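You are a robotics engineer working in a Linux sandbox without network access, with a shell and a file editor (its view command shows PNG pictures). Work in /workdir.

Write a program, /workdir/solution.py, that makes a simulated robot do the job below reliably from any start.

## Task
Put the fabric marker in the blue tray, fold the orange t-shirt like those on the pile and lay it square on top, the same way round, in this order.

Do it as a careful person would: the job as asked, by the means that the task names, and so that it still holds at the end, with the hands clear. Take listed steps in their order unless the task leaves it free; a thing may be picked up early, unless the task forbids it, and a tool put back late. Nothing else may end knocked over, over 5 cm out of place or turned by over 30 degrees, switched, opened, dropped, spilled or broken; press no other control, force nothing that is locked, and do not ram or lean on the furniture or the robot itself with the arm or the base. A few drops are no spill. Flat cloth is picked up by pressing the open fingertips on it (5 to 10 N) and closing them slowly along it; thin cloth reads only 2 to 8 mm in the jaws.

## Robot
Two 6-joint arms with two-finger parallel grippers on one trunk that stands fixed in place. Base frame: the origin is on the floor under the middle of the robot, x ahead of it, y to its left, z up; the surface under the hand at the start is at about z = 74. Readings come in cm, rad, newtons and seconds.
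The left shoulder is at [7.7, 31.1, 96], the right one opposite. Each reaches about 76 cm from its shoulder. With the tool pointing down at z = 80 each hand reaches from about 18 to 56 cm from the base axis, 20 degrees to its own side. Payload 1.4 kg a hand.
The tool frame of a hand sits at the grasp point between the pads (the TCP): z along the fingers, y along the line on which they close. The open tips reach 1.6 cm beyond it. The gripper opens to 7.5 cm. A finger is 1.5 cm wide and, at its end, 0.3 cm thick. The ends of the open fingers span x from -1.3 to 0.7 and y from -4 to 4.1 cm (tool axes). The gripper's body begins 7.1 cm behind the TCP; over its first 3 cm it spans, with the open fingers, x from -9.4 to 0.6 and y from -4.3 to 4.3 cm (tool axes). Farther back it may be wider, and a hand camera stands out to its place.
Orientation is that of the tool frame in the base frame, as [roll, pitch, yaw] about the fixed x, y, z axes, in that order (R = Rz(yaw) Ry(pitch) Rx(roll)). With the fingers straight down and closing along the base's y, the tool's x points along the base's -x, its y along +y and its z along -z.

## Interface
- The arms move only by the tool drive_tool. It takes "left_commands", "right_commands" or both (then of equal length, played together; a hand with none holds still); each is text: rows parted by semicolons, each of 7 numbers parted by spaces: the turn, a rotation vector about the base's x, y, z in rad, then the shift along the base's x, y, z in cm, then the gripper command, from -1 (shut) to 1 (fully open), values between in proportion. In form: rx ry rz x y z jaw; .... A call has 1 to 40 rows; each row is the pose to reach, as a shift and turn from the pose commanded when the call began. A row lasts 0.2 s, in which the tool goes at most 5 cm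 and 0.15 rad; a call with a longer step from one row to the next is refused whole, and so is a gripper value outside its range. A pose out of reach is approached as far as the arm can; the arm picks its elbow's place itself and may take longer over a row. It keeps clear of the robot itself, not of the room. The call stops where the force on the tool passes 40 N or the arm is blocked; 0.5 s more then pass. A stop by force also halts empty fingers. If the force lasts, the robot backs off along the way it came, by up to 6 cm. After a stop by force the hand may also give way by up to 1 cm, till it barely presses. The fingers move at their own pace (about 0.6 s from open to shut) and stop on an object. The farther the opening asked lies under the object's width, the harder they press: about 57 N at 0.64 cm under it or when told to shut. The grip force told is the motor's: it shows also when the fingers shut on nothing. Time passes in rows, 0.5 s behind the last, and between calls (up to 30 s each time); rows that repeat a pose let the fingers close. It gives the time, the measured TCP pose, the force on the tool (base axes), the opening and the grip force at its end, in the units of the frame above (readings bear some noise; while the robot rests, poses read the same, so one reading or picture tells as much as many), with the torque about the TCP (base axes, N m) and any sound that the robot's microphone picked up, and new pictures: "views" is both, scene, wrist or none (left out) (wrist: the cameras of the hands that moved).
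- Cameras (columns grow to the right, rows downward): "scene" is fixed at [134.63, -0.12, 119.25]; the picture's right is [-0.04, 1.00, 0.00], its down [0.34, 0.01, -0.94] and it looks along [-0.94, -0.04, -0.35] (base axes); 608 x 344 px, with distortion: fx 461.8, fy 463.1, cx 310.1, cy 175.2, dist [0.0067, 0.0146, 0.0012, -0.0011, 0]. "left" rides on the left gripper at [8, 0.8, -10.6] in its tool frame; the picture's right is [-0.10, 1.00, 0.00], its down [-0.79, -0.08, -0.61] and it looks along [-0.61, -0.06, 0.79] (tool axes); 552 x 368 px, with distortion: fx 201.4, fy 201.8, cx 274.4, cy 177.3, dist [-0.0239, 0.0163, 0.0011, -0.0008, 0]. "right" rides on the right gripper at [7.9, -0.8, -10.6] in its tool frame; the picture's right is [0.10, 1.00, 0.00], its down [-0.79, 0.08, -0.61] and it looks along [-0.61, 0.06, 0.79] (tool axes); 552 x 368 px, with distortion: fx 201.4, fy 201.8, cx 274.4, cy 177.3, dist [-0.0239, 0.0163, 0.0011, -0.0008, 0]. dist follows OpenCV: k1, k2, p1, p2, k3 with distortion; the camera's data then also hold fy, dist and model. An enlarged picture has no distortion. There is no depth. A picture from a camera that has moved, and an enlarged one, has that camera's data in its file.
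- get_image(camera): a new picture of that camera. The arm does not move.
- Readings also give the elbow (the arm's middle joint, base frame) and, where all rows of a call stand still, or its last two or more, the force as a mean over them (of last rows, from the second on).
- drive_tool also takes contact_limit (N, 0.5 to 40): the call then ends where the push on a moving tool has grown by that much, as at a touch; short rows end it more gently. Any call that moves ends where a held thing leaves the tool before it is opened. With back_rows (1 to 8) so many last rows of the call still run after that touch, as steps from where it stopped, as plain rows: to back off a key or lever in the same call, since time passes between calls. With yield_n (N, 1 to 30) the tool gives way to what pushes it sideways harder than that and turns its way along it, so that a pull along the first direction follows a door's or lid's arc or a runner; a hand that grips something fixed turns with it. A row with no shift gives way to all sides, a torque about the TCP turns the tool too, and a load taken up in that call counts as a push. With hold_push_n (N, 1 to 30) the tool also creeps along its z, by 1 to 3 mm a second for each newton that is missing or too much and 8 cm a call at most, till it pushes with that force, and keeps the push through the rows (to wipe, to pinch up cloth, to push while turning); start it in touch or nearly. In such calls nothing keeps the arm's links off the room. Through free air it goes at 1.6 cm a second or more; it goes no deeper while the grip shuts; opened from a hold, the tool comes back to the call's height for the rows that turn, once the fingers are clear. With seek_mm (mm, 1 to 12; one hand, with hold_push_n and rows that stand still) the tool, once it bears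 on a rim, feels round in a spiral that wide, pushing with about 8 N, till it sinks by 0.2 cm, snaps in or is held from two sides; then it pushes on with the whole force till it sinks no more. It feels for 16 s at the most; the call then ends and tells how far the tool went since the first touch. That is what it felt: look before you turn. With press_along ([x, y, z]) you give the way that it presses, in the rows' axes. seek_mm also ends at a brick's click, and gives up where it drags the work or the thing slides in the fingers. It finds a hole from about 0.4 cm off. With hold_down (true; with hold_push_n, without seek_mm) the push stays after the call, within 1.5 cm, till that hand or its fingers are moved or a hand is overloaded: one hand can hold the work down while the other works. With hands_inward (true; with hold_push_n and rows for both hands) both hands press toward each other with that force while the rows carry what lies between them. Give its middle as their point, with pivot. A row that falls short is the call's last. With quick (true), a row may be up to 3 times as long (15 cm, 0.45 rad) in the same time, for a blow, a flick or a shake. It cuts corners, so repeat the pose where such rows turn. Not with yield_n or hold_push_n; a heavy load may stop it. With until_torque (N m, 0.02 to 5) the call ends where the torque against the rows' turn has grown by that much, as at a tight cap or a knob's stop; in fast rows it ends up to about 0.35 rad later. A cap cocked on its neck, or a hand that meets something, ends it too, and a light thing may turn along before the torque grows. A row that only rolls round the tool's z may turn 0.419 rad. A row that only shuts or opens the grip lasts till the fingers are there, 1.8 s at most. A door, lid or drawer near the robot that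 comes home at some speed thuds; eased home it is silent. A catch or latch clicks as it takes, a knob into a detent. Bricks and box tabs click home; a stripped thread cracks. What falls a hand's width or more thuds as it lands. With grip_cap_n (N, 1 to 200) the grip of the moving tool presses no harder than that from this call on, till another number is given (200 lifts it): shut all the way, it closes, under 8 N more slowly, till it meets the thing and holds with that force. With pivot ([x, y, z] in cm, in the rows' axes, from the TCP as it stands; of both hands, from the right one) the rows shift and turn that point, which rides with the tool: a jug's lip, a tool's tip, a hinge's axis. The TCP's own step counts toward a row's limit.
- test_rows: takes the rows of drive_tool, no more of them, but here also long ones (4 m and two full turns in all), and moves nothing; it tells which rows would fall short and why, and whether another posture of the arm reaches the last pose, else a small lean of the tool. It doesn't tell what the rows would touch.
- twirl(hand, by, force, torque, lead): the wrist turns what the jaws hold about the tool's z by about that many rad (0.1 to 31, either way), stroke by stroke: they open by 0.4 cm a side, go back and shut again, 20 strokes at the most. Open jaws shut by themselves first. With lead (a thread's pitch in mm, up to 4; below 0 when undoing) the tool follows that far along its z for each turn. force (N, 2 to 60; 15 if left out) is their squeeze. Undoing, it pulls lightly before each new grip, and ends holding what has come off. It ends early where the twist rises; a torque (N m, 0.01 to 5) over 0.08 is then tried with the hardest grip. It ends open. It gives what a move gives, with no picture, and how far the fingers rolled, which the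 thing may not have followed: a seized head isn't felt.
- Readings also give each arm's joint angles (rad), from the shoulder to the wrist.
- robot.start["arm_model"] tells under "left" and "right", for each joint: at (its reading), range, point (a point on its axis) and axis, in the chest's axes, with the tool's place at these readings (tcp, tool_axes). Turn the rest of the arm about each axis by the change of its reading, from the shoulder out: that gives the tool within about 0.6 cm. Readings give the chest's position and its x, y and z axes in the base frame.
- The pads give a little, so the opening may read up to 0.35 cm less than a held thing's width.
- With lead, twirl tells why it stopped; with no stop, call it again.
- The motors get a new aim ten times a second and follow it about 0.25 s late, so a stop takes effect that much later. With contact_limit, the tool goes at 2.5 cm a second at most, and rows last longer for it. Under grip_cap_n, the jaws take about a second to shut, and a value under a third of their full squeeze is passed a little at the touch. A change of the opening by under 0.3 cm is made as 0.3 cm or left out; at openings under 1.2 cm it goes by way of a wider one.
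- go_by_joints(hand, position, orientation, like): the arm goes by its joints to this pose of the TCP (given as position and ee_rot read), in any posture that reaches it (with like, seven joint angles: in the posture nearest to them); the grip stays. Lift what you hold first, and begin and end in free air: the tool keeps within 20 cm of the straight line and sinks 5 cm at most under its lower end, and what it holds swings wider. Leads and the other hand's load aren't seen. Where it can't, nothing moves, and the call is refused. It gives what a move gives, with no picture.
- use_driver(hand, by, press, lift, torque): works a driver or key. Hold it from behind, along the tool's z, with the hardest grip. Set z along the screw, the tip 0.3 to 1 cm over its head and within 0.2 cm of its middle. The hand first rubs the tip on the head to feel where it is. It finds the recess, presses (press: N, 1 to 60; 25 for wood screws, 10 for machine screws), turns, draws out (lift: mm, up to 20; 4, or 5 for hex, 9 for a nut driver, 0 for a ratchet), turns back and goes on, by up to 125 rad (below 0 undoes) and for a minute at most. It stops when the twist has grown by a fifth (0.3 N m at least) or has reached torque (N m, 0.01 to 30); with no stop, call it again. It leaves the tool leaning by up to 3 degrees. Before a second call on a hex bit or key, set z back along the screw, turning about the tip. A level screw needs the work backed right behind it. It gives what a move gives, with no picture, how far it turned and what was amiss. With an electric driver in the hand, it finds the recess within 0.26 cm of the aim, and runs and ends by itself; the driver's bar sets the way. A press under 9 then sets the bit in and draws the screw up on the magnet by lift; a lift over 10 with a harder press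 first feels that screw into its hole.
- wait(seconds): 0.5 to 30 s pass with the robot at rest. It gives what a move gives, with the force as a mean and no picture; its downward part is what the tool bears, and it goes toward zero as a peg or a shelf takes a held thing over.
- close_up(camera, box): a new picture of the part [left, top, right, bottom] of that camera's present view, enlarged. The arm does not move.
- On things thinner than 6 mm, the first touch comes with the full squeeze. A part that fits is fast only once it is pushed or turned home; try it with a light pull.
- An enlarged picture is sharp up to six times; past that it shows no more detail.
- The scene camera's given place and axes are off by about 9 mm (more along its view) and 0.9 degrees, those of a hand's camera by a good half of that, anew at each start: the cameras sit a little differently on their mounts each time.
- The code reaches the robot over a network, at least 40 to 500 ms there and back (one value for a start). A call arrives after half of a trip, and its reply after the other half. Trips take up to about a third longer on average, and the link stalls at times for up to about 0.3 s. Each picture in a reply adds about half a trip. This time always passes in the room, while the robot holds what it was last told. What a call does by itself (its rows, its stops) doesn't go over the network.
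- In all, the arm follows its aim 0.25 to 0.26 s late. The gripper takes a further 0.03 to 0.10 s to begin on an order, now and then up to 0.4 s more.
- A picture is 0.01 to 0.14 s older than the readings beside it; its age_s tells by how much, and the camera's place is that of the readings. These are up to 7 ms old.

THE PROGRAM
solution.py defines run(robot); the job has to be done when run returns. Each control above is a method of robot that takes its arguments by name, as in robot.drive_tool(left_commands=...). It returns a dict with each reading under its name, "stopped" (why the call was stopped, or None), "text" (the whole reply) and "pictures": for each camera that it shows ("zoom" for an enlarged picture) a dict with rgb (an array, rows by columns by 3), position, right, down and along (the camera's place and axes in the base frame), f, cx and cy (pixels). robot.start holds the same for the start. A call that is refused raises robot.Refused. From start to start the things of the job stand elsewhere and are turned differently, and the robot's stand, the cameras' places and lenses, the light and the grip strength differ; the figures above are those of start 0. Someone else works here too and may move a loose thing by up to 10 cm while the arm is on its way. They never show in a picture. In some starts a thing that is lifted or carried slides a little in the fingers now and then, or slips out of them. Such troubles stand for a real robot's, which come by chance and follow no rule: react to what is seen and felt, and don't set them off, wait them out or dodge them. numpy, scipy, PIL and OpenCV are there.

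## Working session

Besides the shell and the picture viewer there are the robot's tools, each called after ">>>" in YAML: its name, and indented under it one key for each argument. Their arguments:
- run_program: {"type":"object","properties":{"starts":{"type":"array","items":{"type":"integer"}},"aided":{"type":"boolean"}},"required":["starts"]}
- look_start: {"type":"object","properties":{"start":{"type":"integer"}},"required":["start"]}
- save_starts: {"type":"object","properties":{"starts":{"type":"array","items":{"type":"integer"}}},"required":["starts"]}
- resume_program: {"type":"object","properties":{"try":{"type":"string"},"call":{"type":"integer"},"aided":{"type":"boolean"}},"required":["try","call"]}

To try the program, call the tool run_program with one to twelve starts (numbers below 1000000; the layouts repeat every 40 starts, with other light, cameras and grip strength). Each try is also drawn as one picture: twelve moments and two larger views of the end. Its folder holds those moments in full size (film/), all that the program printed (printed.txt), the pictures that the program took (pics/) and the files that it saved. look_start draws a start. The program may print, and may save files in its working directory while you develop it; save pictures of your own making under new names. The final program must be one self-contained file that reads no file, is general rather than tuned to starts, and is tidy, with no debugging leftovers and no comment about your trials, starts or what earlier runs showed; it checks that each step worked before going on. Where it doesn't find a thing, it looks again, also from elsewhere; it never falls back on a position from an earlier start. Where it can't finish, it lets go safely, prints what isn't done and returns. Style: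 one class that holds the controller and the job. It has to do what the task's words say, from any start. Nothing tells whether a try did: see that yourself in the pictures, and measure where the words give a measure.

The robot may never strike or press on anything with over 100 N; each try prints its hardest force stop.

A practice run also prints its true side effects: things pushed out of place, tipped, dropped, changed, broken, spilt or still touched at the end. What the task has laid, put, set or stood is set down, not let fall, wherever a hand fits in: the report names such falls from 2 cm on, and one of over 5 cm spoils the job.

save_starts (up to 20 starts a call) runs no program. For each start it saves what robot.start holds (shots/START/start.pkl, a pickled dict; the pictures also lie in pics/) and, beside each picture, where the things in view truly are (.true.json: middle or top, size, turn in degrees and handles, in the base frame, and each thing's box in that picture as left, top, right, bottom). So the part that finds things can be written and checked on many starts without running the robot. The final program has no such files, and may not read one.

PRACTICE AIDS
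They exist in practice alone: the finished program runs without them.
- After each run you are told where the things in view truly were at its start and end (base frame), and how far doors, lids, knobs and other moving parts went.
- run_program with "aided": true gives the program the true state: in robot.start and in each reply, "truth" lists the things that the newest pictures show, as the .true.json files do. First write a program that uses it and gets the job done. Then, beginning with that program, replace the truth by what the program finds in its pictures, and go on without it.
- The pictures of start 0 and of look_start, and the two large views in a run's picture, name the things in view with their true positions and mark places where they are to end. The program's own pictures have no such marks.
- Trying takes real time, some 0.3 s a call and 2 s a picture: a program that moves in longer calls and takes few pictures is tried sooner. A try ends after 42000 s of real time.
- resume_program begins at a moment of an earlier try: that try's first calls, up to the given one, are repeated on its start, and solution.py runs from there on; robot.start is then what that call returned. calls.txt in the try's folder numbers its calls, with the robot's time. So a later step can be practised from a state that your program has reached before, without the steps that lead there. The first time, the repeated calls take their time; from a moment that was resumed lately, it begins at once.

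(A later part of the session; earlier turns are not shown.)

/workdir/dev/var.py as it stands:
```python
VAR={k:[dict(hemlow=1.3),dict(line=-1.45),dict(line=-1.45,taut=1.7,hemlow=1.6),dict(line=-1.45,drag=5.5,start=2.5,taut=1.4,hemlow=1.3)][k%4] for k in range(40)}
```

```bash
cd /workdir/runs; awk '/fold_sides/{p=1} p{print}' 026_start22/out.txt | cut -c1-170 | head -70
```

```text
fold_sides:1171 t=89.2 real=316 | l [59.5 9.6 82.5] d[-0.3 -0. -0.9] a1 w3.21 Fz-0 | r [24.4 -3.9 83.1] d[-0.1 0. 0. ] a0 w3.81 Fz0
  > sight left 0.1
  > sight right 0.1
fold_sides:1182 t=92.4 real=330 | l [59.5 9.5 76.6] d[-0.2 -0.1 0.1] a0 w3.21 Fz1 | r [21. 6.9 76.9] d[ 0.3 0.1 -0.1] a0 w3.81 Fz1
pinch:1134 t=93.2 real=332 | l [59.5 9.6 76.5] d[-0.2 -0.1 0.1] a0 w3.21 Fz1 | r [21. 6.9 76.9] d[ 0.3 0.1 -0.1] a0 w3.81 Fz1
press:1129 t=102.9 real=888 | l [59.8 9.6 74.2] d[ 0.1 -0. 0.2] a0 w0.36 Fz11 | r [20.4 6.7 74.7] d[-0.3 -0.1 0. ] a0 w0.27 Fz10
pinch:1141 t=104.6 real=973 | l [59.6 9.7 75. ] d[-0.2 0. -0.1] a1 w0.36 Fz1 | r [20.2 6.5 75.5] d[-0.6 -0.3 -0.2] a1 w0.27 Fz-1
pinch:1145 t=106.4 real=1031 | r [20.3 6.6 77.4] d[-0.5 -0.2 -0.1] a1 w3.78 Fz-1
pinch:1134 t=107.2 real=1055 | r [20.6 7.1 77.2] d[-0.2 0.3 0.2] a1 w3.78 Fz1
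press:1129 t=117.2 real=1426 | r [20.3 6.2 74.7] d[-0.5 -0.6 0. ] a1 w0.48 Fz13
pinch:1141 t=118.8 real=1497 | l [59.7 9.6 75.1] d[-0.1 -0. 0.1] a0 w0.36 Fz-1 | r [20.2 6.1 75.3] d[-0.5 -0.7 -0.3] a2 w0.48 Fz-0
fold_sides:1188 t=120.2 real=1547 | l [59.6 9.8 78.4] d[-0.2 0.1 -0.6] a1 w0.36 Fz-2 | r [20.8 3.9 78.8] d[-0.1 -0.4 -0.4] a0 w0.48 Fz-1
fold_sides:1204 t=124.0 real=1656 | l [ 52.1 24.2 107.7] d[-0.3 -0. -0.6] a13 w0.36 Fz2 | r [ 21.7 -1.8 106.6] d[ 0.5 0.2 -0.1] a27 w0.45 Fz-2
fold_sides:1206 t=127.1 real=1747 | l [65.6 7.7 89. ] d[-0.5 -0.2 -0.7] a25 w0.36 Fz0 | r [ 34.9 -18.1 87.6] d[-0. 0.2 -0.5] a1 w0.45 Fz0
fold_sides:1207 t=130.6 real=1873 | l [53.7 21.9 75. ] d[-0.3 -0.5 -0.3] a1 w0.36 Fz1 | r [24.3 -4.7 75.3] d[0.5 0.4 0. ] a1 w0.45 Fz0
let_go:1157 t=132.4 real=1913 | l [53.1 23.5 84.1] d[ 0.1 0. -0.2] a0 w2.46 Fz-1 | r [23. -4.1 84.2] d[ 0.1 -0.1 -0.1] a0 w2.46 Fz-2
look_at_strip:1233 t=136.2 real=1924 | l [30.5 15.7 96. ] d[0.2 0. 0. ] a0 w7.41 Fz-2 | r [ 30.9 -21.7 97.5] d[ 0.2 0.1 -0.1] a0 w7.44 Fz-1
  > sight right 0.1
look_at_strip:1236 t=142.9 real=1943 | l [30.5 15.7 96.1] d[0.2 0. 0.1] a0 w7.41 Fz-1 | r [ 52.1 -10.2 96. ] d[-0.1 0.1 0. ] a10 w7.44 Fz-1
  > sight left 0.1
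  > sight right 0.1
  > evenly folded strip {'hem': [27.89, -11.33, 74.45], 'angle': 0.76, 'length': 43.73, 'width': 17.18, 'likeness': 0.7099999785423279, 'off_middle': 0.75}
  > edges [(2, -7.6, 9.2), (10, -8.3, 7.7), (21, -8.6, 8.4), (30, -8.4, 8.5), (38, -8.1, 8.2)]
fold_onto_pile:1256 t=147.6 real=1963 | l [38.2 8.5 82.6] d[-0.3 0.2 -0.3] a1 w5.10 Fz-0 | r [48.1 -2.4 82.2] d[-0.2 -0.2 -0.7] a1 w5.16 Fz-1
pinch:1134 t=149.2 real=1982 | l [39.8 6.8 76.9] d[ 0. -0. 0.] a0 w5.10 Fz0 | r [46.6 -0.9 76.2] d[-0.4 -0.2 -0.7] a1 w5.16 Fz-0
press:1129 t=158.7 real=2391 | l [39.7 6.9 74.5] d[-0.1 0.1 -0. ] a1 w0.66 Fz12 | r [46.9 -0.5 74.5] d[-0. 0.2 0. ] a1 w0.84 Fz8
pinch:1141 t=160.3 real=2469 | l [39.8 6.9 75.5] d[-0. -0. -0.] a1 w0.63 Fz-1 | r [47.1 -0.4 76. ] d[0.1 0.3 0.5] a1 w0.78 Fz-0
fold_onto_pile:1261 t=163.4 real=2605 | l [39.8 7.4 99.4] d[ 0.6 -0.1 0.2] a1 w0.63 Fz-2 | r [47.2 -0.9 98.8] d[-0.3 0.4 -0.5] a15 w0.78 Fz2
fold_onto_pile:1266 t=167.8 real=2772 | l [ 43. -23.3 102.2] d[-0.2 -0.2 -0.9] a19 w0.63 Fz1 | r [ 43.8 -34.5 102.8] d[-0.2 0.7 -0.3] a9 w0.78 Fz-2
fold_onto_pile:1269 t=171.9 real=2982 | l [ 24.7 -25.8 82.3] d[ 0.5 -0.7 0.1] a2 w0.60 Fz1 | r [ 25.3 -36.7 82.3] d[0.2 0.5 0.1] a1 w0.78 Fz1
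fold_onto_pile:1273 t=173.9 real=3079 | l [ 20.6 -25.9 82.4] d[ 0.3 -0.5 0.6] a3 w0.60 Fz0 | r [ 21.2 -37.1 81.9] d[0.1 0.4 0.1] a2 w0.81 Fz2
let_go:1157 t=175.8 real=3141 | l [ 21.3 -24.7 90.4] d[-0.3 0.6 -0.4] a0 w2.22 Fz-2 | r [ 22.7 -37.1 90.9] d[0.2 0.3 0.1] a1 w2.19 Fz-1
look_at_pile:1279 t=181.1 real=3159 | l [27. 45.2 98.9] d[-0. 0.2 -0.1] a0 w7.50 Fz-0 | r [ 26.8 -36.9 98.7] d[ 0. -0.2 -0.3] a0 w7.50 Fz-1
look_at_pile:1284 t=183.2 real=3165 | r [ 29.7 -27.9 102.8] d[ 0.2 -0.1 -0.2] a10 w7.50 Fz-1
  > sight right 0.1
look_at_pile:1284 t=189.4 real=3181 | r [ 28.5 -29. 101. ] d[-0.2 -0.1 0. ] a8 w7.50 Fz1
  > sight right 0.0
look_at_pile:1286 t=193.0 real=3193 | r [ 27.2 -45.2 102.8] d[ 0.2 -0.2 -0.2] a7 w7.50 Fz-1
tour:679 t=197.5 real=3210 | l [32.9 37.9 97.9] d[-0.1 -0.1 -0.1] a0 w7.50 Fz0 | r [ 30.9 -27.1 99.9] d[-0.1 -0.1 -0.1] a2 w7.50 Fz1
  > sight left 0.0
  > sight right 0.1
tour:679 t=202.3 real=3225 | l [45.9 32.1 96.1] d[-0.1 0.1 0.1] a0 w7.50 Fz-0 | r [ 49. -34. 96.1] d[-0. -0. 0.1] a0 w7.50 Fz-0
  > sight left 0.1
  > sight right 0.2
tour:679 t=206.8 real=3241 | l [43. 13.9 96. ] d[ 0. -0.1 0. ] a0 w7.50 Fz-2 | r [ 42.1 -16. 96. ] d[ 0.1 -0. -0. ] a0 w7.50 Fz-1
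  > sight left 0.1
  > sight right 0.1
tour:679 t=212.1 real=3260 | l [30.9 14.2 94.8] d[-0.1 0.2 -0.2] a0 w7.50 Fz1 | r [ 30. -20.1 94.8] d[-0. -0.1 -0.2] a0 w7.50 Fz-0
  > sight left 0.1
  > sight right 0.1
rest:673 t=216.1 real=3278 | l [26.9 45. 99.1] d[-0.1 0. 0.1] a0 w7.50 Fz-1 | r [ 27. -45.2 98.9] d[ 0. -0.2 -0.1] a0 w7.50 Fz-1
  > sight left 0.1
  > sight right 0.0
  > tray {'middle': [53.12, -39.35, 74.4], 'angle': 1.68, 'length': 19.98, 'width': 9.25}
  > marker {'middle': [52.81, -39.74, 74.4], 'angle': 1.66, 'score': 1.54}
```

```bash
cd /workdir/dev; cat side.py; python3 side.py 026
```

```text
"""side.py run-prefix : the finished pile from the scene camera"""
from hang import *
import glob,os
from off import show
ims=[]
for d in sorted(sum((glob.glob(f'/workdir/runs/{a}*') for a in sys.argv[1:]),[]),key=lambda s:int(s.split('start')[-1])):
    r=os.path.basename(d)
    if not os.path.exists(d+'/state.pkl'): continue
    j=load(r)
    if 'final' not in j.keep: continue
    v=j.keep['final'][-1]
    im=cv2.resize(v['rgb'],(440,int(440*v['rgb'].shape[0]/v['rgb'].shape[1])),interpolation=cv2.INTER_AREA); cv2.putText(im,r[9:],(4,16),0,.5,(255,255,0),1); ims.append(im)
show(ims,4)
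```

View /workdir/pics/a.png

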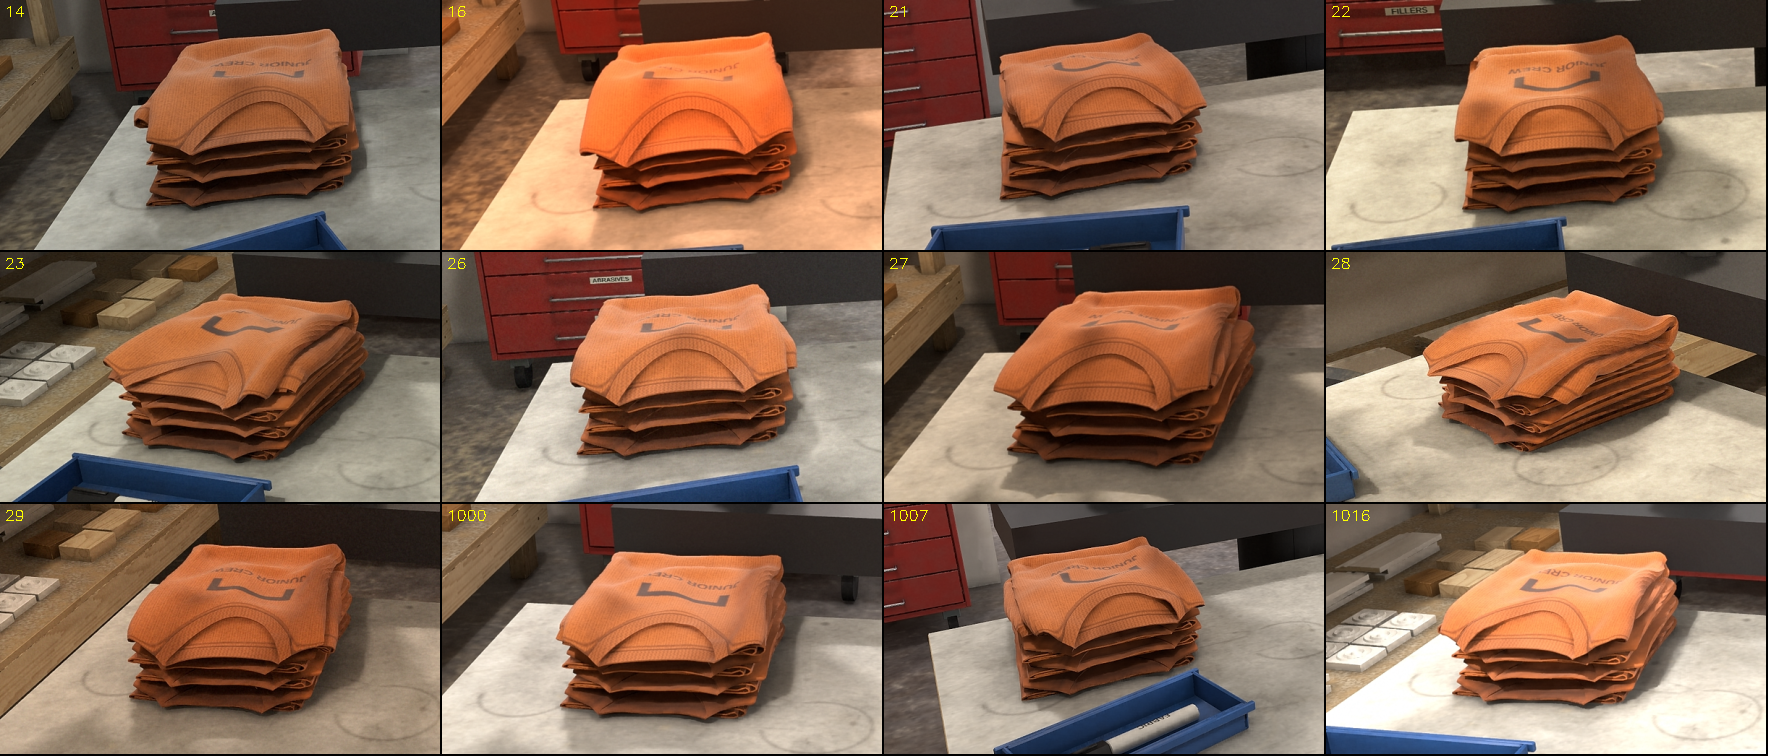

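```bash
cd /workdir; ls; wc -l src/*.py; cat dev/build.sh; cat src/a_base.py
```

```text
dev
out.txt
pics
runs
shots
solution.py
src
start0
  355 src/a_base.py
  352 src/b_see.py
  232 src/c_find.py
  178 src/d_marker.py
  204 src/e_fold.py
   43 src/f_run.py
 1364 total
#!/bin/bash
cd /workdir; (cat src/*.py dev/d_log.py; head -4 dev/keys.py; cat dev/var.py) > solution.py; python3 -c "import ast;ast.parse(open('solution.py').read())"
"""Puts the fabric marker in the blue tray, then folds the t-shirt onto the pile.

Lengths are in cm, angles in rad. A hand's pose is the point between its fingertips and
the tool's axes, both in the frame of a map of the table that is made at the start.
"""
import re
from math import acos, asin, atan2, cos, hypot, pi, sin

import cv2
import numpy as np
from scipy import ndimage
from scipy.spatial.transform import Rotation

HANDS = ("left", "right")
SIDE = {"left": 1, "right": -1}
UP = np.array([0.0, 0.0, 1.0])
DOWN = np.diag([-1.0, 1.0, -1.0])

TABLE = 74.0                            # height of the table top
BENCH = (16.0, 76.0, -54.0, 52.0)       # the part of it in use: x from, to, y from, to
CELLS = 4.0                             # cells per cm in which things are outlined
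CLOTH = 0.45                            # thickness of a garment lying flat
MARKER_LENGTH, MARKER_RADIUS, MARKER_CAP = 13.6, 0.85, 4.7
PILE_FRINGE = 0.5                       # how far the pile's layers reach beyond the outline of its top
TRAY_FLOOR, TRAY_RIM = 0.4, 3.0         # heights over the table
TRAY_INSIDE = np.array([17.0, 7.0])

SHOULDER = {"left": np.array([6.0, 30.0, 96.0]), "right": np.array([6.0, -30.0, 96.0])}
UPPER_ARM, FOREARM, ELBOW_SET, WRIST = 26.4, 25.224, 0.2402, 7.4
WRIST_TO_TCP = np.array([4.4, 0.0, 16.63])
TCP_TO_TIP = 1.6
WRIST_RANGE = 1.96
OPEN = 7.5
STIFFNESS = np.array([8000.0, 8000.0, 8000.0, 1000.0, 1000.0, 1000.0])     # N cm / rad
FRICTION_LAG = np.radians([0.28, 0.7, 0.7, 0.5, 0.5, 0.35])
SAG = np.array([0.0, 2.2e-4, 0.0, 6.8e-4, 6.5e-4, 0.0])                   # unread give, rad / cm of lever

# An arm's errors: joint offsets, the tool's shift and turn, the shoulder's shift and tilt, the share of SAG.
ERROR_SPREAD = np.array([0.008] * 3 + [0.05] * 3 + [0.25] * 3 + [0.006] * 3 + [1.0, 1.0, 0.5] + [0.003] * 2 + [0.1])
ERROR_MEAN = np.array([0.0] * 16 + [-0.0155, 1.0]) / ERROR_SPREAD
POSE_NOISE = np.array([0.13] * 3 + [0.005] * 3)


def turn(vector):
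    return cv2.Rodrigues(np.asarray(vector, float))[0]


def turn_vector(matrix):
    return Rotation.from_matrix(matrix).as_rotvec()


def unit(angle):
    return np.array([cos(angle), sin(angle), 0.0])


def wrap(angle, period=2 * pi):
    return (angle + period / 2) % period - period / 2


def tool(yaw, pitch=0.0):
    """Axes of a hand that points down, faces along yaw and has its fingers pitched forward."""
    return turn(UP * yaw) @ turn([0, -pitch, 0]) @ DOWN


def eased(count):
    """Fractions of a way, one for each row, that start and end gently."""
    t = (np.arange(count) + 0.5) / count
    speed = np.minimum(1, np.minimum(t, 1 - t) / min(0.5, 2.5 / count))
    return np.cumsum(speed) / speed.sum()


def around(point, radius):
    return point[0] - radius, point[0] + radius, point[1] - radius, point[1] + radius


def is_bare(tint):
    return (tint.min(axis=-1) > 0.22) & (tint.max(axis=-1) < 1.4 * tint.min(axis=-1))


def is_orange(tint):
    return (tint[..., 0] > 1.7 * tint[..., 2]) & (tint[..., 0] > tint[..., 1])


def is_blue(tint):
    return tint[..., 2] > 1.7 * tint[..., 0]


class Failed(Exception):
    """A step cannot be finished."""


class ShirtFolder:
    def __init__(self, robot):
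        self.robot = robot
        self.last = robot.start
        self.sift = cv2.SIFT_create(contrastThreshold=0.012, edgeThreshold=8)
        self.map_views = []
        self.scene_pose = self.shirt = self.pile = None
        self.finger_mask, self.table_colour = {}, {}
        self.mount_shift = {hand: np.zeros(3) for hand in HANDS}
        self.arm_error = {hand: ERROR_MEAN for hand in HANDS}
        self.sightings = {hand: [] for hand in HANDS}
        self.commanded, self.goal, self.joints, self.drag, self.trim = {}, {}, {}, {}, {}
        self.not_reached = {}
        for hand in HANDS:
            self.take_over(hand, self.last[hand + "_grip_width"])

    # ---------------------------------------------------------------- kinematics

    @staticmethod
    def inverse(hand, tcp, axes):
        """Joint angles for a pose of the TCP, or None where it is too far."""
        x, y, z = tcp - axes @ WRIST_TO_TCP - SHOULDER[hand]
        heading = atan2(y, x)
        local = turn(-UP * heading) @ axes
        pitch = atan2(local[0, 2], -local[2, 2])
        out, high = hypot(x, y) - 2 - WRIST * sin(pitch), z + WRIST * cos(pitch)
        span = hypot(out, high)
        if not 2 < span < UPPER_ARM + FOREARM:
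            return None
        upper = atan2(high, out) + acos((UPPER_ARM ** 2 + span ** 2 - FOREARM ** 2) / (2 * UPPER_ARM * span))
        fore = atan2(high - UPPER_ARM * sin(upper), out - UPPER_ARM * cos(upper)) - ELBOW_SET
        roll = asin(np.clip(local[1, 2], -1, 1))
        rest = (turn([0, -pitch, 0]) @ turn([roll, 0, 0]) @ DOWN).T @ local
        return np.array([heading, pi / 2 - upper, upper - fore, pi / 2 + fore - pitch, roll,
                         atan2(rest[1, 0], rest[0, 0])])

    @staticmethod
    def forward(hand, q):
        upper = pi / 2 - q[1]
        fore = upper - q[2]
        pitch = pi / 2 + fore - q[3]
        out = 2 + UPPER_ARM * cos(upper) + FOREARM * cos(fore + ELBOW_SET) + WRIST * sin(pitch)
        high = UPPER_ARM * sin(upper) + FOREARM * sin(fore + ELBOW_SET) - WRIST * cos(pitch)
        axes = turn(UP * q[0]) @ turn([0, -pitch, 0]) @ turn([q[4], 0, 0]) @ DOWN @ turn(UP * q[5])
        return SHOULDER[hand] + unit(q[0]) * out + UP * high + axes @ WRIST_TO_TCP, axes

    def jacobian(self, hand, q):
        tcp, axes = self.forward(hand, q)
        columns = []
        for step in np.eye(6) * 1e-4:
            moved, turned = self.forward(hand, q + step)
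            spin = turned @ axes.T
            columns.append([*(moved - tcp), spin[2, 1], spin[0, 2], spin[1, 0]])
        return np.array(columns).T / 1e-4

    def in_reach(self, hand, tip, axes, margin=0.08):
        q = self.inverse(hand, tip - axes[:, 2] * TCP_TO_TIP, axes)
        return q is not None and min(2.05 - q[1], q[2] - 0.4, 3.0 - q[2], 1.53 - abs(q[3]), 1.53 - abs(q[4])) > margin

    @staticmethod
    def leaned(hand, tip, axes, angle):
        """The axes with the fingers leaned away from the shoulder."""
        away = tip - SHOULDER[hand]
        return turn(np.array([away[1], -away[0], 0]) / hypot(*away[:2]) * angle) @ axes

    def lean_needed(self, hand, tip, axes, least=0.0):
        def first(angles):
            return next((a for a in angles if self.in_reach(hand, tip, self.leaned(hand, tip, axes, a))), None)
        rough = first(np.arange(least, 1.6, 0.12))
        if rough is None:
            raise Failed(f"the {hand} hand cannot reach {np.round(tip).tolist()}")
        return rough if rough == least else first(rough - 0.02 * np.arange(5, -1, -1))

    # ---------------------------------------------------------------- where the hands truly are

    def reading(self, hand):
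        return (np.array(self.last[hand + "_position"], float),
                Rotation.from_euler("xyz", self.last[hand + "_ee_rot"]).as_matrix())

    def error_terms(self, hand, q):
        """How each of an arm's errors, as large as its spread, shifts and turns the TCP."""
        tcp, axes = self.forward(hand, q)
        terms = np.zeros((6, len(ERROR_SPREAD)))
        terms[:, :6] = jacobian = self.jacobian(hand, q)
        terms[:3, 6:9] = terms[3:, 9:12] = axes
        terms[:3, 12:15] = np.eye(3)
        x, y, z = tcp - SHOULDER[hand]
        terms[:, 15:17] = [[0, z], [-z, 0], [y, -x], [1, 0], [0, 1], [0, 0]]
        terms[:, 17] = jacobian @ (-jacobian[2] * SAG)
        return terms * ERROR_SPREAD

    def true_pose(self, hand):
        """The fingertips' place and the tool's axes now."""
        tcp, axes = self.reading(hand)
        error = self.error_terms(hand, self.read_joints(hand)) @ self.arm_error[hand]
        axes = turn(error[3:]) @ axes
        return tcp + error[:3] + axes[:, 2] * TCP_TO_TIP, axes

    def read_joints(self, hand):
        q = self.inverse(hand, *self.reading(hand))
        return self.joints[hand] if q is None else q

    def motor_pose(self, hand, tip, axes, least_lean=0.0, error=np.zeros(6)):
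        """The joint angles to read for a true pose, the lean and the twist that it takes to be in
        reach, and the arm's error there."""
        twist = 0.0
        for _ in range(2 if error.any() else 3):
            read_axes = turn(-error[3:]) @ axes @ turn(UP * twist)
            lean = self.lean_needed(hand, tip - error[:3], read_axes, least_lean)
            read_axes = self.leaned(hand, tip - error[:3], read_axes, lean)
            tcp = tip - error[:3] - read_axes[:, 2] * TCP_TO_TIP
            q = self.inverse(hand, tcp, read_axes)
            for _ in range(3):
                excess = q[5] - np.clip(q[5], -WRIST_RANGE, WRIST_RANGE)
                twisted = self.inverse(hand, tcp, read_axes @ turn(UP * -excess)) if excess else None
                if twisted is not None:
                    q, read_axes, twist = twisted, read_axes @ turn(UP * -excess), twist - excess
            error = self.error_terms(hand, q) @ self.arm_error[hand]
            error[:3] += np.cross(error[3:], read_axes[:, 2] * TCP_TO_TIP)
        return q, lean, twist, error

    def reaches(self, hand, tip, axes):
        """Whether the hand can take this pose as it is."""
        try:
            q, lean, _, _ = self.motor_pose(hand, tip, axes)
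        except Failed:
            return False
        return lean == 0 and abs(q[5]) < WRIST_RANGE - 0.05

    def is_clear(self, hand, tip, axes, push):
        """Whether the robot itself is out of the way when the hand pushes down at this pose."""
        q = self.motor_pose(hand, tip, axes)[0]
        row = (*self.forward(hand, self.pushing(hand, q, push)), self.goal[hand][2])
        return "fall short" not in self.robot.test_rows(**{hand + "_commands": self.as_text(hand, [row])})["text"]

    # ---------------------------------------------------------------- motion

    def shortfalls(self):
        """The hands that fell short in the last call, each with the row's number and the distance."""
        found = {hand: re.search(r"\(row (\d+):.*?short by ([\d.]+)", str(value))
                 for key, value in self.last.items() for hand in HANDS if key.startswith(hand) and "reach" in key}
        return {hand: (int(match[1]), float(match[2])) if match else (1, 99.0) for hand, match in found.items()}

    def last_aim(self, hand, rows):
        """The pose that stays commanded when a call has ended with a row that fell short."""
        short = self.shortfalls()
        number = min(row for row, _ in short.values())
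        before, row = ([(*self.commanded[hand], 0.0)] + rows)[number - 1:number + 1]
        missed = short[hand][1] / (np.linalg.norm(row[0] - before[0]) + 1e-3) if hand in short else 0
        return self.between(before, row, [max(1 - missed, 0.1)])[0][:2]

    def take_over(self, hand, width, aim=None):
        """Plan on from where the hand is."""
        self.commanded[hand] = aim or self.reading(hand)
        self.joints[hand] = self.read_joints(hand)
        self.drag[hand], self.trim[hand] = np.zeros(6), np.zeros(3)
        self.goal[hand] = (*self.true_pose(hand), width)

    def motor_path(self, hand, path, push):
        """TCP commands for a path: leaned where it is far, and with the arm's errors, its
        friction and its give under a downward push allowed for."""
        tips, leans, errors = [], [], [np.zeros(6)]
        for (before, _, _), (tip, axes, _) in zip([self.goal[hand]] + path, path):
            self.trim[hand] = self.trim[hand] * np.exp(-np.linalg.norm(tip - before) / 40)
            tips.append(tip + self.trim[hand])
            _, lean, _, error = self.motor_pose(hand, tips[-1], axes, 0.0, errors[-1])
            leans.append(lean)
            errors.append(error)
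        index = np.arange(len(path))
        leans = (np.array(leans) - 0.06 * abs(index[:, None] - index)).max(axis=1)
        pushes = np.interp(np.linspace(0, 1, len(path)), np.linspace(0, 1, np.size(push)), np.ravel(push))
        commands = []
        for tip, (_, axes, width), lean, error, force in zip(tips, path, leans, errors[1:], pushes):
            q = self.motor_pose(hand, tip, axes, lean, error)[0]
            self.drag[hand] = np.clip(self.drag[hand] + (q - self.joints[hand]) / 0.004, -1, 1)
            self.joints[hand] = q
            commands.append((*self.forward(hand, self.pushing(hand, q + FRICTION_LAG * self.drag[hand], force)), width))
        return commands

    def pushing(self, hand, q, force):
        return q - force * self.jacobian(hand, q)[2] / STIFFNESS if force else q

    @staticmethod
    def between(a, b, parts):
        spin = turn_vector(b[1] @ a[1].T)
        return [(a[0] + (b[0] - a[0]) * t, turn(spin * t) @ a[1], a[2] + (b[2] - a[2]) * t) for t in parts]

    def row_size(self, hand, a, b, step, angle, joint_angle):
        """The way between two poses, in rows of at most this step, turn and turn of a joint."""
        size = max(np.linalg.norm(b[0] - a[0]) / step, np.linalg.norm(turn_vector(b[1] @ a[1].T)) / angle)
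        joints = [self.inverse(hand, *pose[:2]) for pose in (a, b)] if joint_angle else [None]
        return size if any(q is None for q in joints) else max(size, abs(joints[1] - joints[0]).max() / joint_angle)

    def subdivided(self, begin, paths, step, angle, joint_angle=None):
        """The hands' paths in step with each other, in rows within these limits. With a limit for
        the joints, they also start and end gently."""
        length = max(len(path) for path in paths.values())
        rows, now = {hand: [] for hand in paths}, dict(begin)
        for i in range(length):
            then = {hand: path[min(i, len(path) - 1)] for hand, path in paths.items()}
            size = max(self.row_size(hand, now[hand], then[hand], step, angle, joint_angle) for hand in paths)
            count = max(1, int(np.ceil(size - 1e-6)))
            parts = list(range(1, count + 1))
            if joint_angle and size > 0.45:
                parts += [0.35] * (i == 0) + [count - 0.45, count - 0.13] * (i == length - 1)
            for hand in paths:
                rows[hand] += self.between(now[hand], then[hand], np.sort(parts) / count)
            now = then
        return rows

    def as_text(self, hand, rows):
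        tcp, axes = self.commanded[hand]
        return "; ".join(" ".join(f"{v:.4f}" for v in (*turn_vector(r @ axes.T), *(p - tcp),
                                                      np.clip(2 * w / OPEN - 1, -1, 1))) for p, r, w in rows)

    def move(self, step, push, **paths):
        """Take the hands through their waypoints (tip, axes, opening); None keeps a value.
        Tells whether they got there."""
        for hand, path in paths.items():
            filled = [self.goal[hand]]
            for point in path:
                filled.append(tuple(old if new is None else new for old, new in zip(filled[-1], point)))
            paths[hand] = [(np.asarray(tip, float), axes, width) for tip, axes, width in filled[1:]]
        paths = self.subdivided(self.goal, paths, step, 0.13)
        commands = {hand: self.motor_path(hand, path, push) for hand, path in paths.items()}
        begin = {hand: (*self.commanded[hand], self.goal[hand][2]) for hand in paths}
        rows = self.subdivided(begin, commands, 4.95, 0.149, 0.22)
        for first in range(0, len(next(iter(rows.values()))), 40):
            part = {hand: all_rows[first:first + 40] for hand, all_rows in rows.items()}
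            self.last = self.robot.drive_tool(**{hand + "_commands": self.as_text(hand, part[hand]) for hand in part})
            if self.last["stopped"] or self.shortfalls():
                done = int(np.argmin(sum(np.linalg.norm([row[0] for row in paths[hand]] - self.true_pose(hand)[0], axis=1)
                                         for hand in paths)))
                self.not_reached = {hand: path[min(done + 1, len(path) - 1):] for hand, path in paths.items()}
                for hand in paths:
                    aim = None if self.last["stopped"] else self.last_aim(hand, part[hand])
                    self.take_over(hand, paths[hand][done][2], aim)
                return False
            for hand in paths:
                self.commanded[hand] = part[hand][-1][:2]
        for hand in paths:
            self.goal[hand] = paths[hand][-1]
        return True

    def must_move(self, step=4.0, push=0.0, slack=0.0, **paths):
        """As move, but it may end short by the slack. What a stop leaves of the way is tried once
        more, slowly, unless force stopped it."""
        for speed in (step, min(step, 1.5)):
            if self.move(speed, push, **paths):
                return
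            paths = self.not_reached
            if all(np.linalg.norm(path[-1][0] - self.goal[hand][0]) < slack for hand, path in paths.items()):
                return
            if "force" in str(self.last["stopped"]):
                break
        raise Failed(f"an arm did not get through ({self.last['stopped'] or 'it fell short'})")

    def settle(self, *hands):
        """Let the next moves make up for what the soft arms miss of their goals."""
        for hand in hands:
            self.trim[hand] = self.trim[hand] + np.clip(self.goal[hand][0] - self.true_pose(hand)[0], -1.5, 1.5)

    def opening(self, hand):
        return self.last[hand + "_grip_width"]
```

```bash
cd /workdir; cat src/b_see.py
```

```text
    # ---------------------------------------------------------------- pictures

    @staticmethod
    def new_view(picture, camera):
        u, _, vt = np.linalg.svd(np.array([picture["right"], picture["down"], picture["along"]], float).T)
        lens = np.array([[picture["f"], 0, picture["cx"]], [0, picture.get("fy", picture["f"]), picture["cy"]],
                         [0, 0, 1]], float)
        return {"camera": camera, "rgb": np.ascontiguousarray(picture["rgb"]), "lens": lens,
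                "dist": np.array(picture.get("dist", [0] * 5), float),
                "place": np.array(picture["position"], float), "axes": u @ vt}

    @staticmethod
    def project(view, points):
        """Pixels of points; far outside the picture for those behind or beside the camera."""
        local = (points - view["place"]) @ view["axes"]
        depth = np.maximum(local[..., 2], 1e-3)
        x, y = np.clip(local[..., 0] / depth, -3, 3), np.clip(local[..., 1] / depth, -3, 3)
        k1, k2, p1, p2, k3 = view["dist"]
        r = x * x + y * y
        gain = 1 + r * (k1 + r * (k2 + r * k3))
        gain = np.where(r < 3.5, gain, 1)
        u = x * gain + 2 * p1 * x * y + p2 * (r + 2 * x * x)
        v = y * gain + 2 * p2 * x * y + p1 * (r + 2 * y * y)
        lens = view["lens"]
        return np.stack([np.where(local[..., 2] > 0, lens[0, 0] * u + lens[0, 2], -99), lens[1, 1] * v + lens[1, 2]], -1)

    @staticmethod
    def rays(view, pixels):
        flat = cv2.undistortPoints(np.array(pixels, float).reshape(-1, 1, 2), view["lens"], view["dist"])
        return np.c_[flat.reshape(-1, 2), np.ones(len(flat))]

    @staticmethod
    def grid(box, height, scale):
        """Points of a level rectangle; rows run along x and columns along y."""
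        x, y = np.meshgrid(np.arange(box[0], box[1], 1 / scale), np.arange(box[2], box[3], 1 / scale), indexing="ij")
        return np.stack([x, y, np.full_like(x, height)], -1)

    def sample(self, view, points):
        """The view's colours at a grid of points, and which of them it shows."""
        pixels = self.project(view, points).astype(np.float32)
        free = np.ones(view["rgb"].shape[:2], np.uint8)
        if view["camera"] in self.finger_mask:
            free[self.finger_mask[view["camera"]]] = 0
        free[[0, 1, -2, -1]] = free[:, [0, 1, -2, -1]] = 0
        return (cv2.remap(view["rgb"], pixels, None, cv2.INTER_LINEAR).astype(np.float32),
                cv2.remap(free, pixels, None, cv2.INTER_NEAREST) > 0)

    def find_table_colour(self, views):
        """The colour that the bare table has in a camera; it is the palest thing in its views."""
        samples = (self.sample(view, self.grid(BENCH, TABLE, 1.0)) for view in views)
        colours = np.concatenate([colours[shown] for colours, shown in samples]) + 1
        palest = colours[colours.min(axis=1) >= np.percentile(colours.min(axis=1), 80)]
        self.table_colour[views[0]["camera"]] = np.median(colours[is_bare(colours / np.median(palest, axis=0))], axis=0)

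    def find_specks(self, view):
        """Note the marks of the bare table top, described as seen from straight above."""
        scale = 7.0
        colours, shown = self.sample(view, self.grid(BENCH, TABLE, scale))
        level = np.log(cv2.cvtColor(colours, cv2.COLOR_RGB2GRAY) + 8)
        detail = np.clip(128 + 250 * (level - cv2.blur(cv2.blur(level, (29, 29)), (29, 29))), 0, 255).astype(np.uint8)
        bare = shown & is_bare(cv2.blur(colours, (5, 5)) / self.table_colour[view["camera"]])
        points = self.sift.detect(detail, cv2.erode(bare.astype(np.uint8), np.ones((7, 7))))
        points = list({(round(p.pt[0]), round(p.pt[1]), round(p.size)): p for p in points if p.size > 2.6}.values())
        for point in points:
            point.angle = 0
        view["specks"] = None
        if len(points) >= 12:
            points, marks = self.sift.compute(detail, points)
            xy = np.array([p.pt[::-1] for p in points]) / scale + [BENCH[0], BENCH[2]]
            view["specks"] = {"xy": xy, "marks": marks / (np.linalg.norm(marks, axis=1, keepdims=True) + 1e-6),
                              "rays": self.rays(view, self.project(view, np.c_[xy, np.full(len(xy), TABLE)]))}

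    @staticmethod
    def common_specks(a, b, within):
        """Indices of the specks that two views share."""
        a, b = a["specks"], b["specks"]
        if a is None or b is None:
            return [], []
        unlike = 2 - 2 * a["marks"] @ b["marks"].T
        for axis in (0, 1):
            unlike[abs(a["xy"][:, None, axis] - b["xy"][:, axis]) > within] = 4
        best, each = unlike.argmin(axis=1), np.arange(len(unlike))
        first, second = np.partition(unlike, 1, axis=1)[:, :2].T
        sure = (unlike.argmin(axis=0)[best] == each) & (first < 0.7 * second) & (first < 0.35)
        i, j = each[sure], best[sure]
        if len(i) < 10:
            return [], []
        fits = cv2.findHomography(a["xy"][i], b["xy"][j], cv2.RANSAC, 0.3)[1]
        if fits is None or fits.sum() < 10:
            return [], []
        return i[fits[:, 0] > 0], j[fits[:, 0] > 0]

    @staticmethod
    def on_table(place, directions):
        return place + directions * ((TABLE - place[..., 2]) / directions[..., 2])[..., None]

    @staticmethod
    def fit(misses, count, rounds):
        """Robust least squares on pixel misses, for unknowns with a prior spread of one.
        Gives the unknowns, what the pixels alone know of them, and the misses' sizes."""
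        x = np.zeros(count)
        for _ in range(rounds):
            miss = misses(x)
            size = np.linalg.norm(miss, axis=1)
            weight = 0.7 / np.sqrt(1 + (size / max(1.5 * np.median(size), 0.5)) ** 2)[:, None]
            slope = np.stack([((misses(x + step) - miss) * weight).ravel() for step in np.eye(count) * 1e-3], 1) / 1e-3
            known = slope.T @ slope
            x = x - np.linalg.solve(known + np.eye(count), slope.T @ (miss * weight).ravel() + x)
        return x, known, np.linalg.norm(misses(x), axis=1)

    # ---------------------------------------------------------------- calibration

    def hand_view(self, hand):
        view = self.new_view(self.robot.get_image(camera=hand)["pictures"][hand], hand)
        tcp, axes = self.reading(hand)
        view.update(tcp=tcp, tool=axes, terms=self.error_terms(hand, self.read_joints(hand)),
                    mount=(axes.T @ (view["place"] - tcp), axes.T @ view["axes"]))
        return view

    def camera_pose(self, view, error):
        """Where a hand's camera is when the TCP is off its reading by this shift and turn."""
        axes = turn(error[3:]) @ view["tool"]
        return (view["tcp"] + error[:3] + axes @ (view["mount"][0] + self.mount_shift[view["camera"]]),
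                axes @ view["mount"][1])

    def scene_view(self, box=BENCH, heights=(TABLE, TABLE + 8)):
        """An enlarged scene picture of a part of the bench."""
        whole = self.new_view(self.robot.start["pictures"]["scene"], "scene")
        if self.scene_pose:
            whole["place"], whole["axes"] = self.scene_pose
        corners = self.project(whole, np.array([[x, y, z] for x in box[:2] for y in box[2:] for z in heights], float))
        size = whole["rgb"].shape[1::-1]
        low, high = np.clip(corners.min(axis=0), 0, np.subtract(size, 20)), np.clip(corners.max(axis=0), 20, size)
        reply = self.robot.close_up(camera="scene", box=[int(v) for v in (*low, *high)])
        view = self.new_view(reply["pictures"]["zoom"], "scene")
        view["place"], view["axes"] = whole["place"], whole["axes"]
        return view

    def find_fingers(self, hand, views):
        """Mask the open fingers in a hand's camera, and place the camera by their tips."""
        view = views[0]
        light = np.max([cv2.GaussianBlur(v["rgb"].max(axis=2).astype(np.float32), (0, 0), 0.7)
                        / np.percentile(v["rgb"].max(axis=2), 75) for v in views], axis=0)
        dark = cv2.morphologyEx((light < 0.62).astype(np.uint8), cv2.MORPH_OPEN, np.ones((2, 2)))
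        tips = np.array([[0.3, -3.9, TCP_TO_TIP], [0.3, 3.9, TCP_TO_TIP]])
        expected = self.project(view, view["tcp"] + tips @ view["tool"].T)
        middle, level = expected.mean(axis=0).astype(int)
        dark[:level - 50] = 0
        dark[level + 125:, middle - 110:middle + 110] = 1
        parts = cv2.connectedComponents(dark)[1]
        gripper = np.logical_or.accumulate(parts == parts[-1, middle], axis=0)
        self.finger_mask[hand] = cv2.dilate(gripper.astype(np.uint8), np.ones((9, 9))) > 0
        tops, seen = (~gripper).sum(axis=0), []
        for u in expected[:, 0].astype(int):
            columns = np.arange(u - 40, u + 41)
            seen.append([columns[tops[columns] <= tops[columns].min() + 2].mean(), tops[columns].min()])
        offsets = seen - expected
        if abs(offsets).max() < 38 and abs(offsets[0] - offsets[1]).max() < 20:
            rays = self.rays(view, seen)

            def misses(x):
                local = (tips - view["mount"][0] - 0.5 * x) @ view["mount"][1]
                return (local[:, :2] / local[:, 2:] - rays[:, :2]) * view["lens"][0, 0]
            self.mount_shift[hand] = 0.5 * self.fit(misses, 3, 3)[0]

    def adjust(self, views, misses, rounds):
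        """Place views, the hands' first, as the arms' errors and the scene camera's allow,
        so that their misses in pixels are least. Gives the misses' sizes."""
        common = 6 + 2 * len(ERROR_MEAN)

        def placed(x):
            for k, view in enumerate(views):
                if view["camera"] in HANDS:
                    arm_error = ERROR_MEAN + x[6:common].reshape(2, -1)[HANDS.index(view["camera"])]
                    error = view["terms"] @ arm_error + x[common:].reshape(-1, 6)[k] * POSE_NOISE
                    place, axes = self.camera_pose(view, error)
                    yield {**view, "place": place, "axes": axes, "error": error}
                else:
                    yield {**view, "place": view["place"] + 0.8 * x[:3], "axes": turn(0.01 * x[3:6]) @ view["axes"]}

        count = common + 6 * sum(view["camera"] in HANDS for view in views)
        x, _, sizes = self.fit(lambda x: misses(list(placed(x))), count, rounds)
        for view, new in zip(views, list(placed(x))):
            view.update(new)
        return sizes

    def accept(self, view, doubt):
        """Take a placed view as a measure of its arm's errors, or of the scene camera's place."""
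        hand = view["camera"]
        if hand in HANDS:
            self.note_sighting(view, view["error"], np.diag((doubt * POSE_NOISE) ** 2))
            self.goal[hand] = (*self.true_pose(hand), self.goal[hand][2])
        else:
            self.scene_pose = view["place"], view["axes"]

    def make_map(self, views):
        """Adjust all cameras and both arms' errors until the views agree on the table's specks."""
        for view in views:
            self.find_specks(view)
        links = []
        for a in range(len(views)):
            for b in range(a):
                shared = list(zip(*self.common_specks(views[a], views[b], 9.0)))
                links += [(a, b, views[a]["specks"]["rays"][i], views[b]["specks"]["rays"][j])
                          for i, j in shared[::len(shared) // 40 + 1]]
        if len(links) < 100:
            return False
        first, second, first_rays, second_rays = (np.array(column) for column in zip(*links))
        source, target = np.r_[first, second], np.r_[second, first]
        source_rays, target_rays = np.r_[first_rays, second_rays], np.r_[second_rays, first_rays]
        focal = np.array([min(view["lens"][0, 0], 700) for view in views])
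        reach = [np.linalg.norm(self.on_table(views[k]["place"], views[k]["axes"] @ ray) - views[k]["place"]) ** 2
                 / (views[k]["place"][2] - TABLE) / focal[k] for k, ray in zip(source, source_rays)]
        sharper = np.array(reach) <= np.roll(reach, len(links))
        source, target, source_rays, target_rays = (a[sharper] for a in (source, target, source_rays, target_rays))

        def misses(placed):
            places, axes = (np.array([view[key] for view in placed]) for key in ("place", "axes"))
            points = self.on_table(places[source], np.einsum("nij,nj->ni", axes[source], source_rays))
            local = np.einsum("nij,ni->nj", axes[target], points - places[target])
            return (local[:, :2] / local[:, 2:] - target_rays[:, :2]) * focal[target, None]

        sizes = self.adjust(views, misses, 7)
        if np.median(sizes) > 1.2:
            return False
        for k, view in enumerate(views):
            if ((source == k) | (target == k))[sizes < 1.5].sum() >= 25:
                self.find_specks(view)
                self.map_views.append(view)
                self.accept(view, 0.0)
        return True

    def edge_distances(self, view):
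        """How far each pixel lies outside orange cloth; less than zero inside it."""
        cloth = ndimage.binary_fill_holes(is_orange((view["rgb"] + 1.0) / self.table_colour[view["camera"]]))
        cloth = ndimage.binary_opening(cloth, np.ones((3, 3)))
        free = np.pad(~self.finger_mask.get(view["camera"], cloth & False), 1)
        free = ndimage.binary_erosion(free, iterations=3)[1:-1, 1:-1]
        inner, outer = cloth & ~ndimage.binary_erosion(cloth), ~cloth & ndimage.binary_dilation(cloth)
        return np.where(cloth, 0.5 - ndimage.distance_transform_edt(~(outer & free)),
                        ndimage.distance_transform_edt(~(inner & free)) - 0.5)

    def align_by_shirt(self, views):
        """Calibrate a camera that is too glaring to show specks by the flat shirt's outline."""
        points = self.shirt["points"]
        cells = np.round((points[:, :2] - points[:, :2].min(axis=0)) * CELLS).astype(int) + 1
        mask = np.zeros(cells.max(axis=0) + 2, bool)
        mask[tuple(cells.T)] = True
        outline = points[~ndimage.binary_erosion(mask)[tuple(cells.T)]][::5]
        distances = [self.edge_distances(view) for view in views]
        for rounds in (8, 6):
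            shown = [outline[self.sample(view, outline[None])[1][0]] for view in views]

            def misses(placed):
                return 0.5 * np.concatenate([
                    ndimage.map_coordinates(distance, self.project(view, seen).T[::-1], order=1, mode="nearest")
                    for view, seen, distance in zip(placed, shown, distances)])[:, None]
            sizes = self.adjust(views, misses, rounds)
        if np.median(sizes) > 1.0:
            raise Failed(f"the {views[0]['camera']} camera shows too little of the table")
        for view in views:
            self.accept(view, 1.0)

    def note_sighting(self, view, error, doubt):
        """Refit an arm's errors with one more measurement of them."""
        hand = view["camera"]
        weight = np.linalg.inv(doubt + np.diag(POSE_NOISE ** 2))
        self.sightings[hand].append((view["terms"].T @ weight @ view["terms"], view["terms"].T @ weight @ error))
        known, pull = (sum(column) for column in zip(*self.sightings[hand]))
        self.arm_error[hand] = np.linalg.solve(known + np.eye(len(pull)), pull + ERROR_MEAN)

    def sight(self, view):
        """Place a hand's view on the map. Gives the arm's error there and the doubt in it, or None."""
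        expected = view["terms"] @ self.arm_error[view["camera"]]
        view["place"], view["axes"] = self.camera_pose(view, expected)
        self.find_specks(view)
        points, rays = [], []
        for other in self.map_views:
            i, j = self.common_specks(view, other, 6.0)
            if len(i):
                points += list(self.on_table(other["place"], other["specks"]["rays"][j] @ other["axes"].T))
                rays += list(view["specks"]["rays"][i])
        if len(points) < 20:
            return None
        points, rays, spread = np.array(points), np.array(rays), np.array([0.5] * 3 + [0.02] * 3)

        def misses(x):
            place, axes = self.camera_pose(view, expected + x * spread)
            local = (points - place) @ axes
            return (local[:, :2] / local[:, 2:] - rays[:, :2]) * view["lens"][0, 0] * 0.5
        x, known, sizes = self.fit(misses, 6, 4)
        if np.median(sizes) > 1.0:
            return None
        view["place"], view["axes"] = self.camera_pose(view, expected + x * spread)
        view["surprise"] = np.linalg.norm((x * spread)[:3])
        return expected + x * spread, np.linalg.inv(known + 0.01 * np.eye(6)) * np.outer(spread, spread)

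    def look(self, hand):
        """A picture from a hand, placed on the map; it also refines the arm's errors. An arm that
        is seen far off may still be swaying, and is given time."""
        view = self.hand_view(hand)
        sighting = self.sight(view)
        if sighting and view["surprise"] > 0.9:
            self.last = self.robot.wait(seconds=1.0)
            view = self.hand_view(hand)
            sighting = self.sight(view)
        if sighting and view["surprise"] < 2.0:
            self.note_sighting(view, *sighting)
        return view

    SURVEY = {"left": [(33, 38, 98, 0.0, 0.15), (46, 32, 96, -1.3, 0.0), (43, 14, 96, -1.1, 0.05), (31, 14, 95, 0.6, -0.1)],
              "right": [(31, -27, 100, 1.4, -0.15), (49, -34, 96, 0.0, 0.2), (42, -16, 96, 1.3, 0.05), (30, -20, 95, -0.3, -0.1)]}

    def rest_pose(self, hand):
        return np.array([27.0, 45.0 * SIDE[hand], 99.0]), tool(0.3 * SIDE[hand]), OPEN

    def rest(self, *hands):
        self.must_move(**{hand: [self.rest_pose(hand)] for hand in hands})

    def tour(self, take_view, shift=(0, 0, 0)):
        """Pictures of the whole bench from both hands, which end at rest."""
        views = []
        for stops in zip(*self.SURVEY.values()):
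            self.must_move(**{hand: [(np.add(stop[:3], shift), tool(*stop[3:]), OPEN)] for hand, stop in zip(HANDS, stops)})
            views += [take_view(hand) for hand in HANDS]
        self.rest(*HANDS)
        return views + [take_view(hand) for hand in HANDS]

    def scene_views(self):
        middle = (BENCH[2] + BENCH[3]) / 2
        return [self.scene_view((*BENCH[:2], *span)) for span in ((BENCH[2], middle + 8), (middle - 8, BENCH[3]))]

    def survey(self):
        """Look over the bench with all cameras, calibrate them and the arms on it, and find the shirt."""
        for shift in ((0, 0, 0), (3, 0, -2), (-2, 0, 2)):
            views = self.tour(self.hand_view, shift) + self.scene_views()
            by_camera = {camera: [view for view in views if view["camera"] == camera] for camera in (*HANDS, "scene")}
            for camera, own in by_camera.items():
                if camera in HANDS:
                    self.find_fingers(camera, own)
                self.find_table_colour(own)
            if self.make_map(views):
                break
        else:
            raise Failed("the pictures of the table do not agree")
        self.shirt = self.search("shirt", self.find_shirt, self.map_views)
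        for own in by_camera.values():
            loose = [view for view in own if not any(view is other for other in self.map_views)]
            if len(loose) > len(own) / 2:
                self.align_by_shirt(loose)
        return views
```

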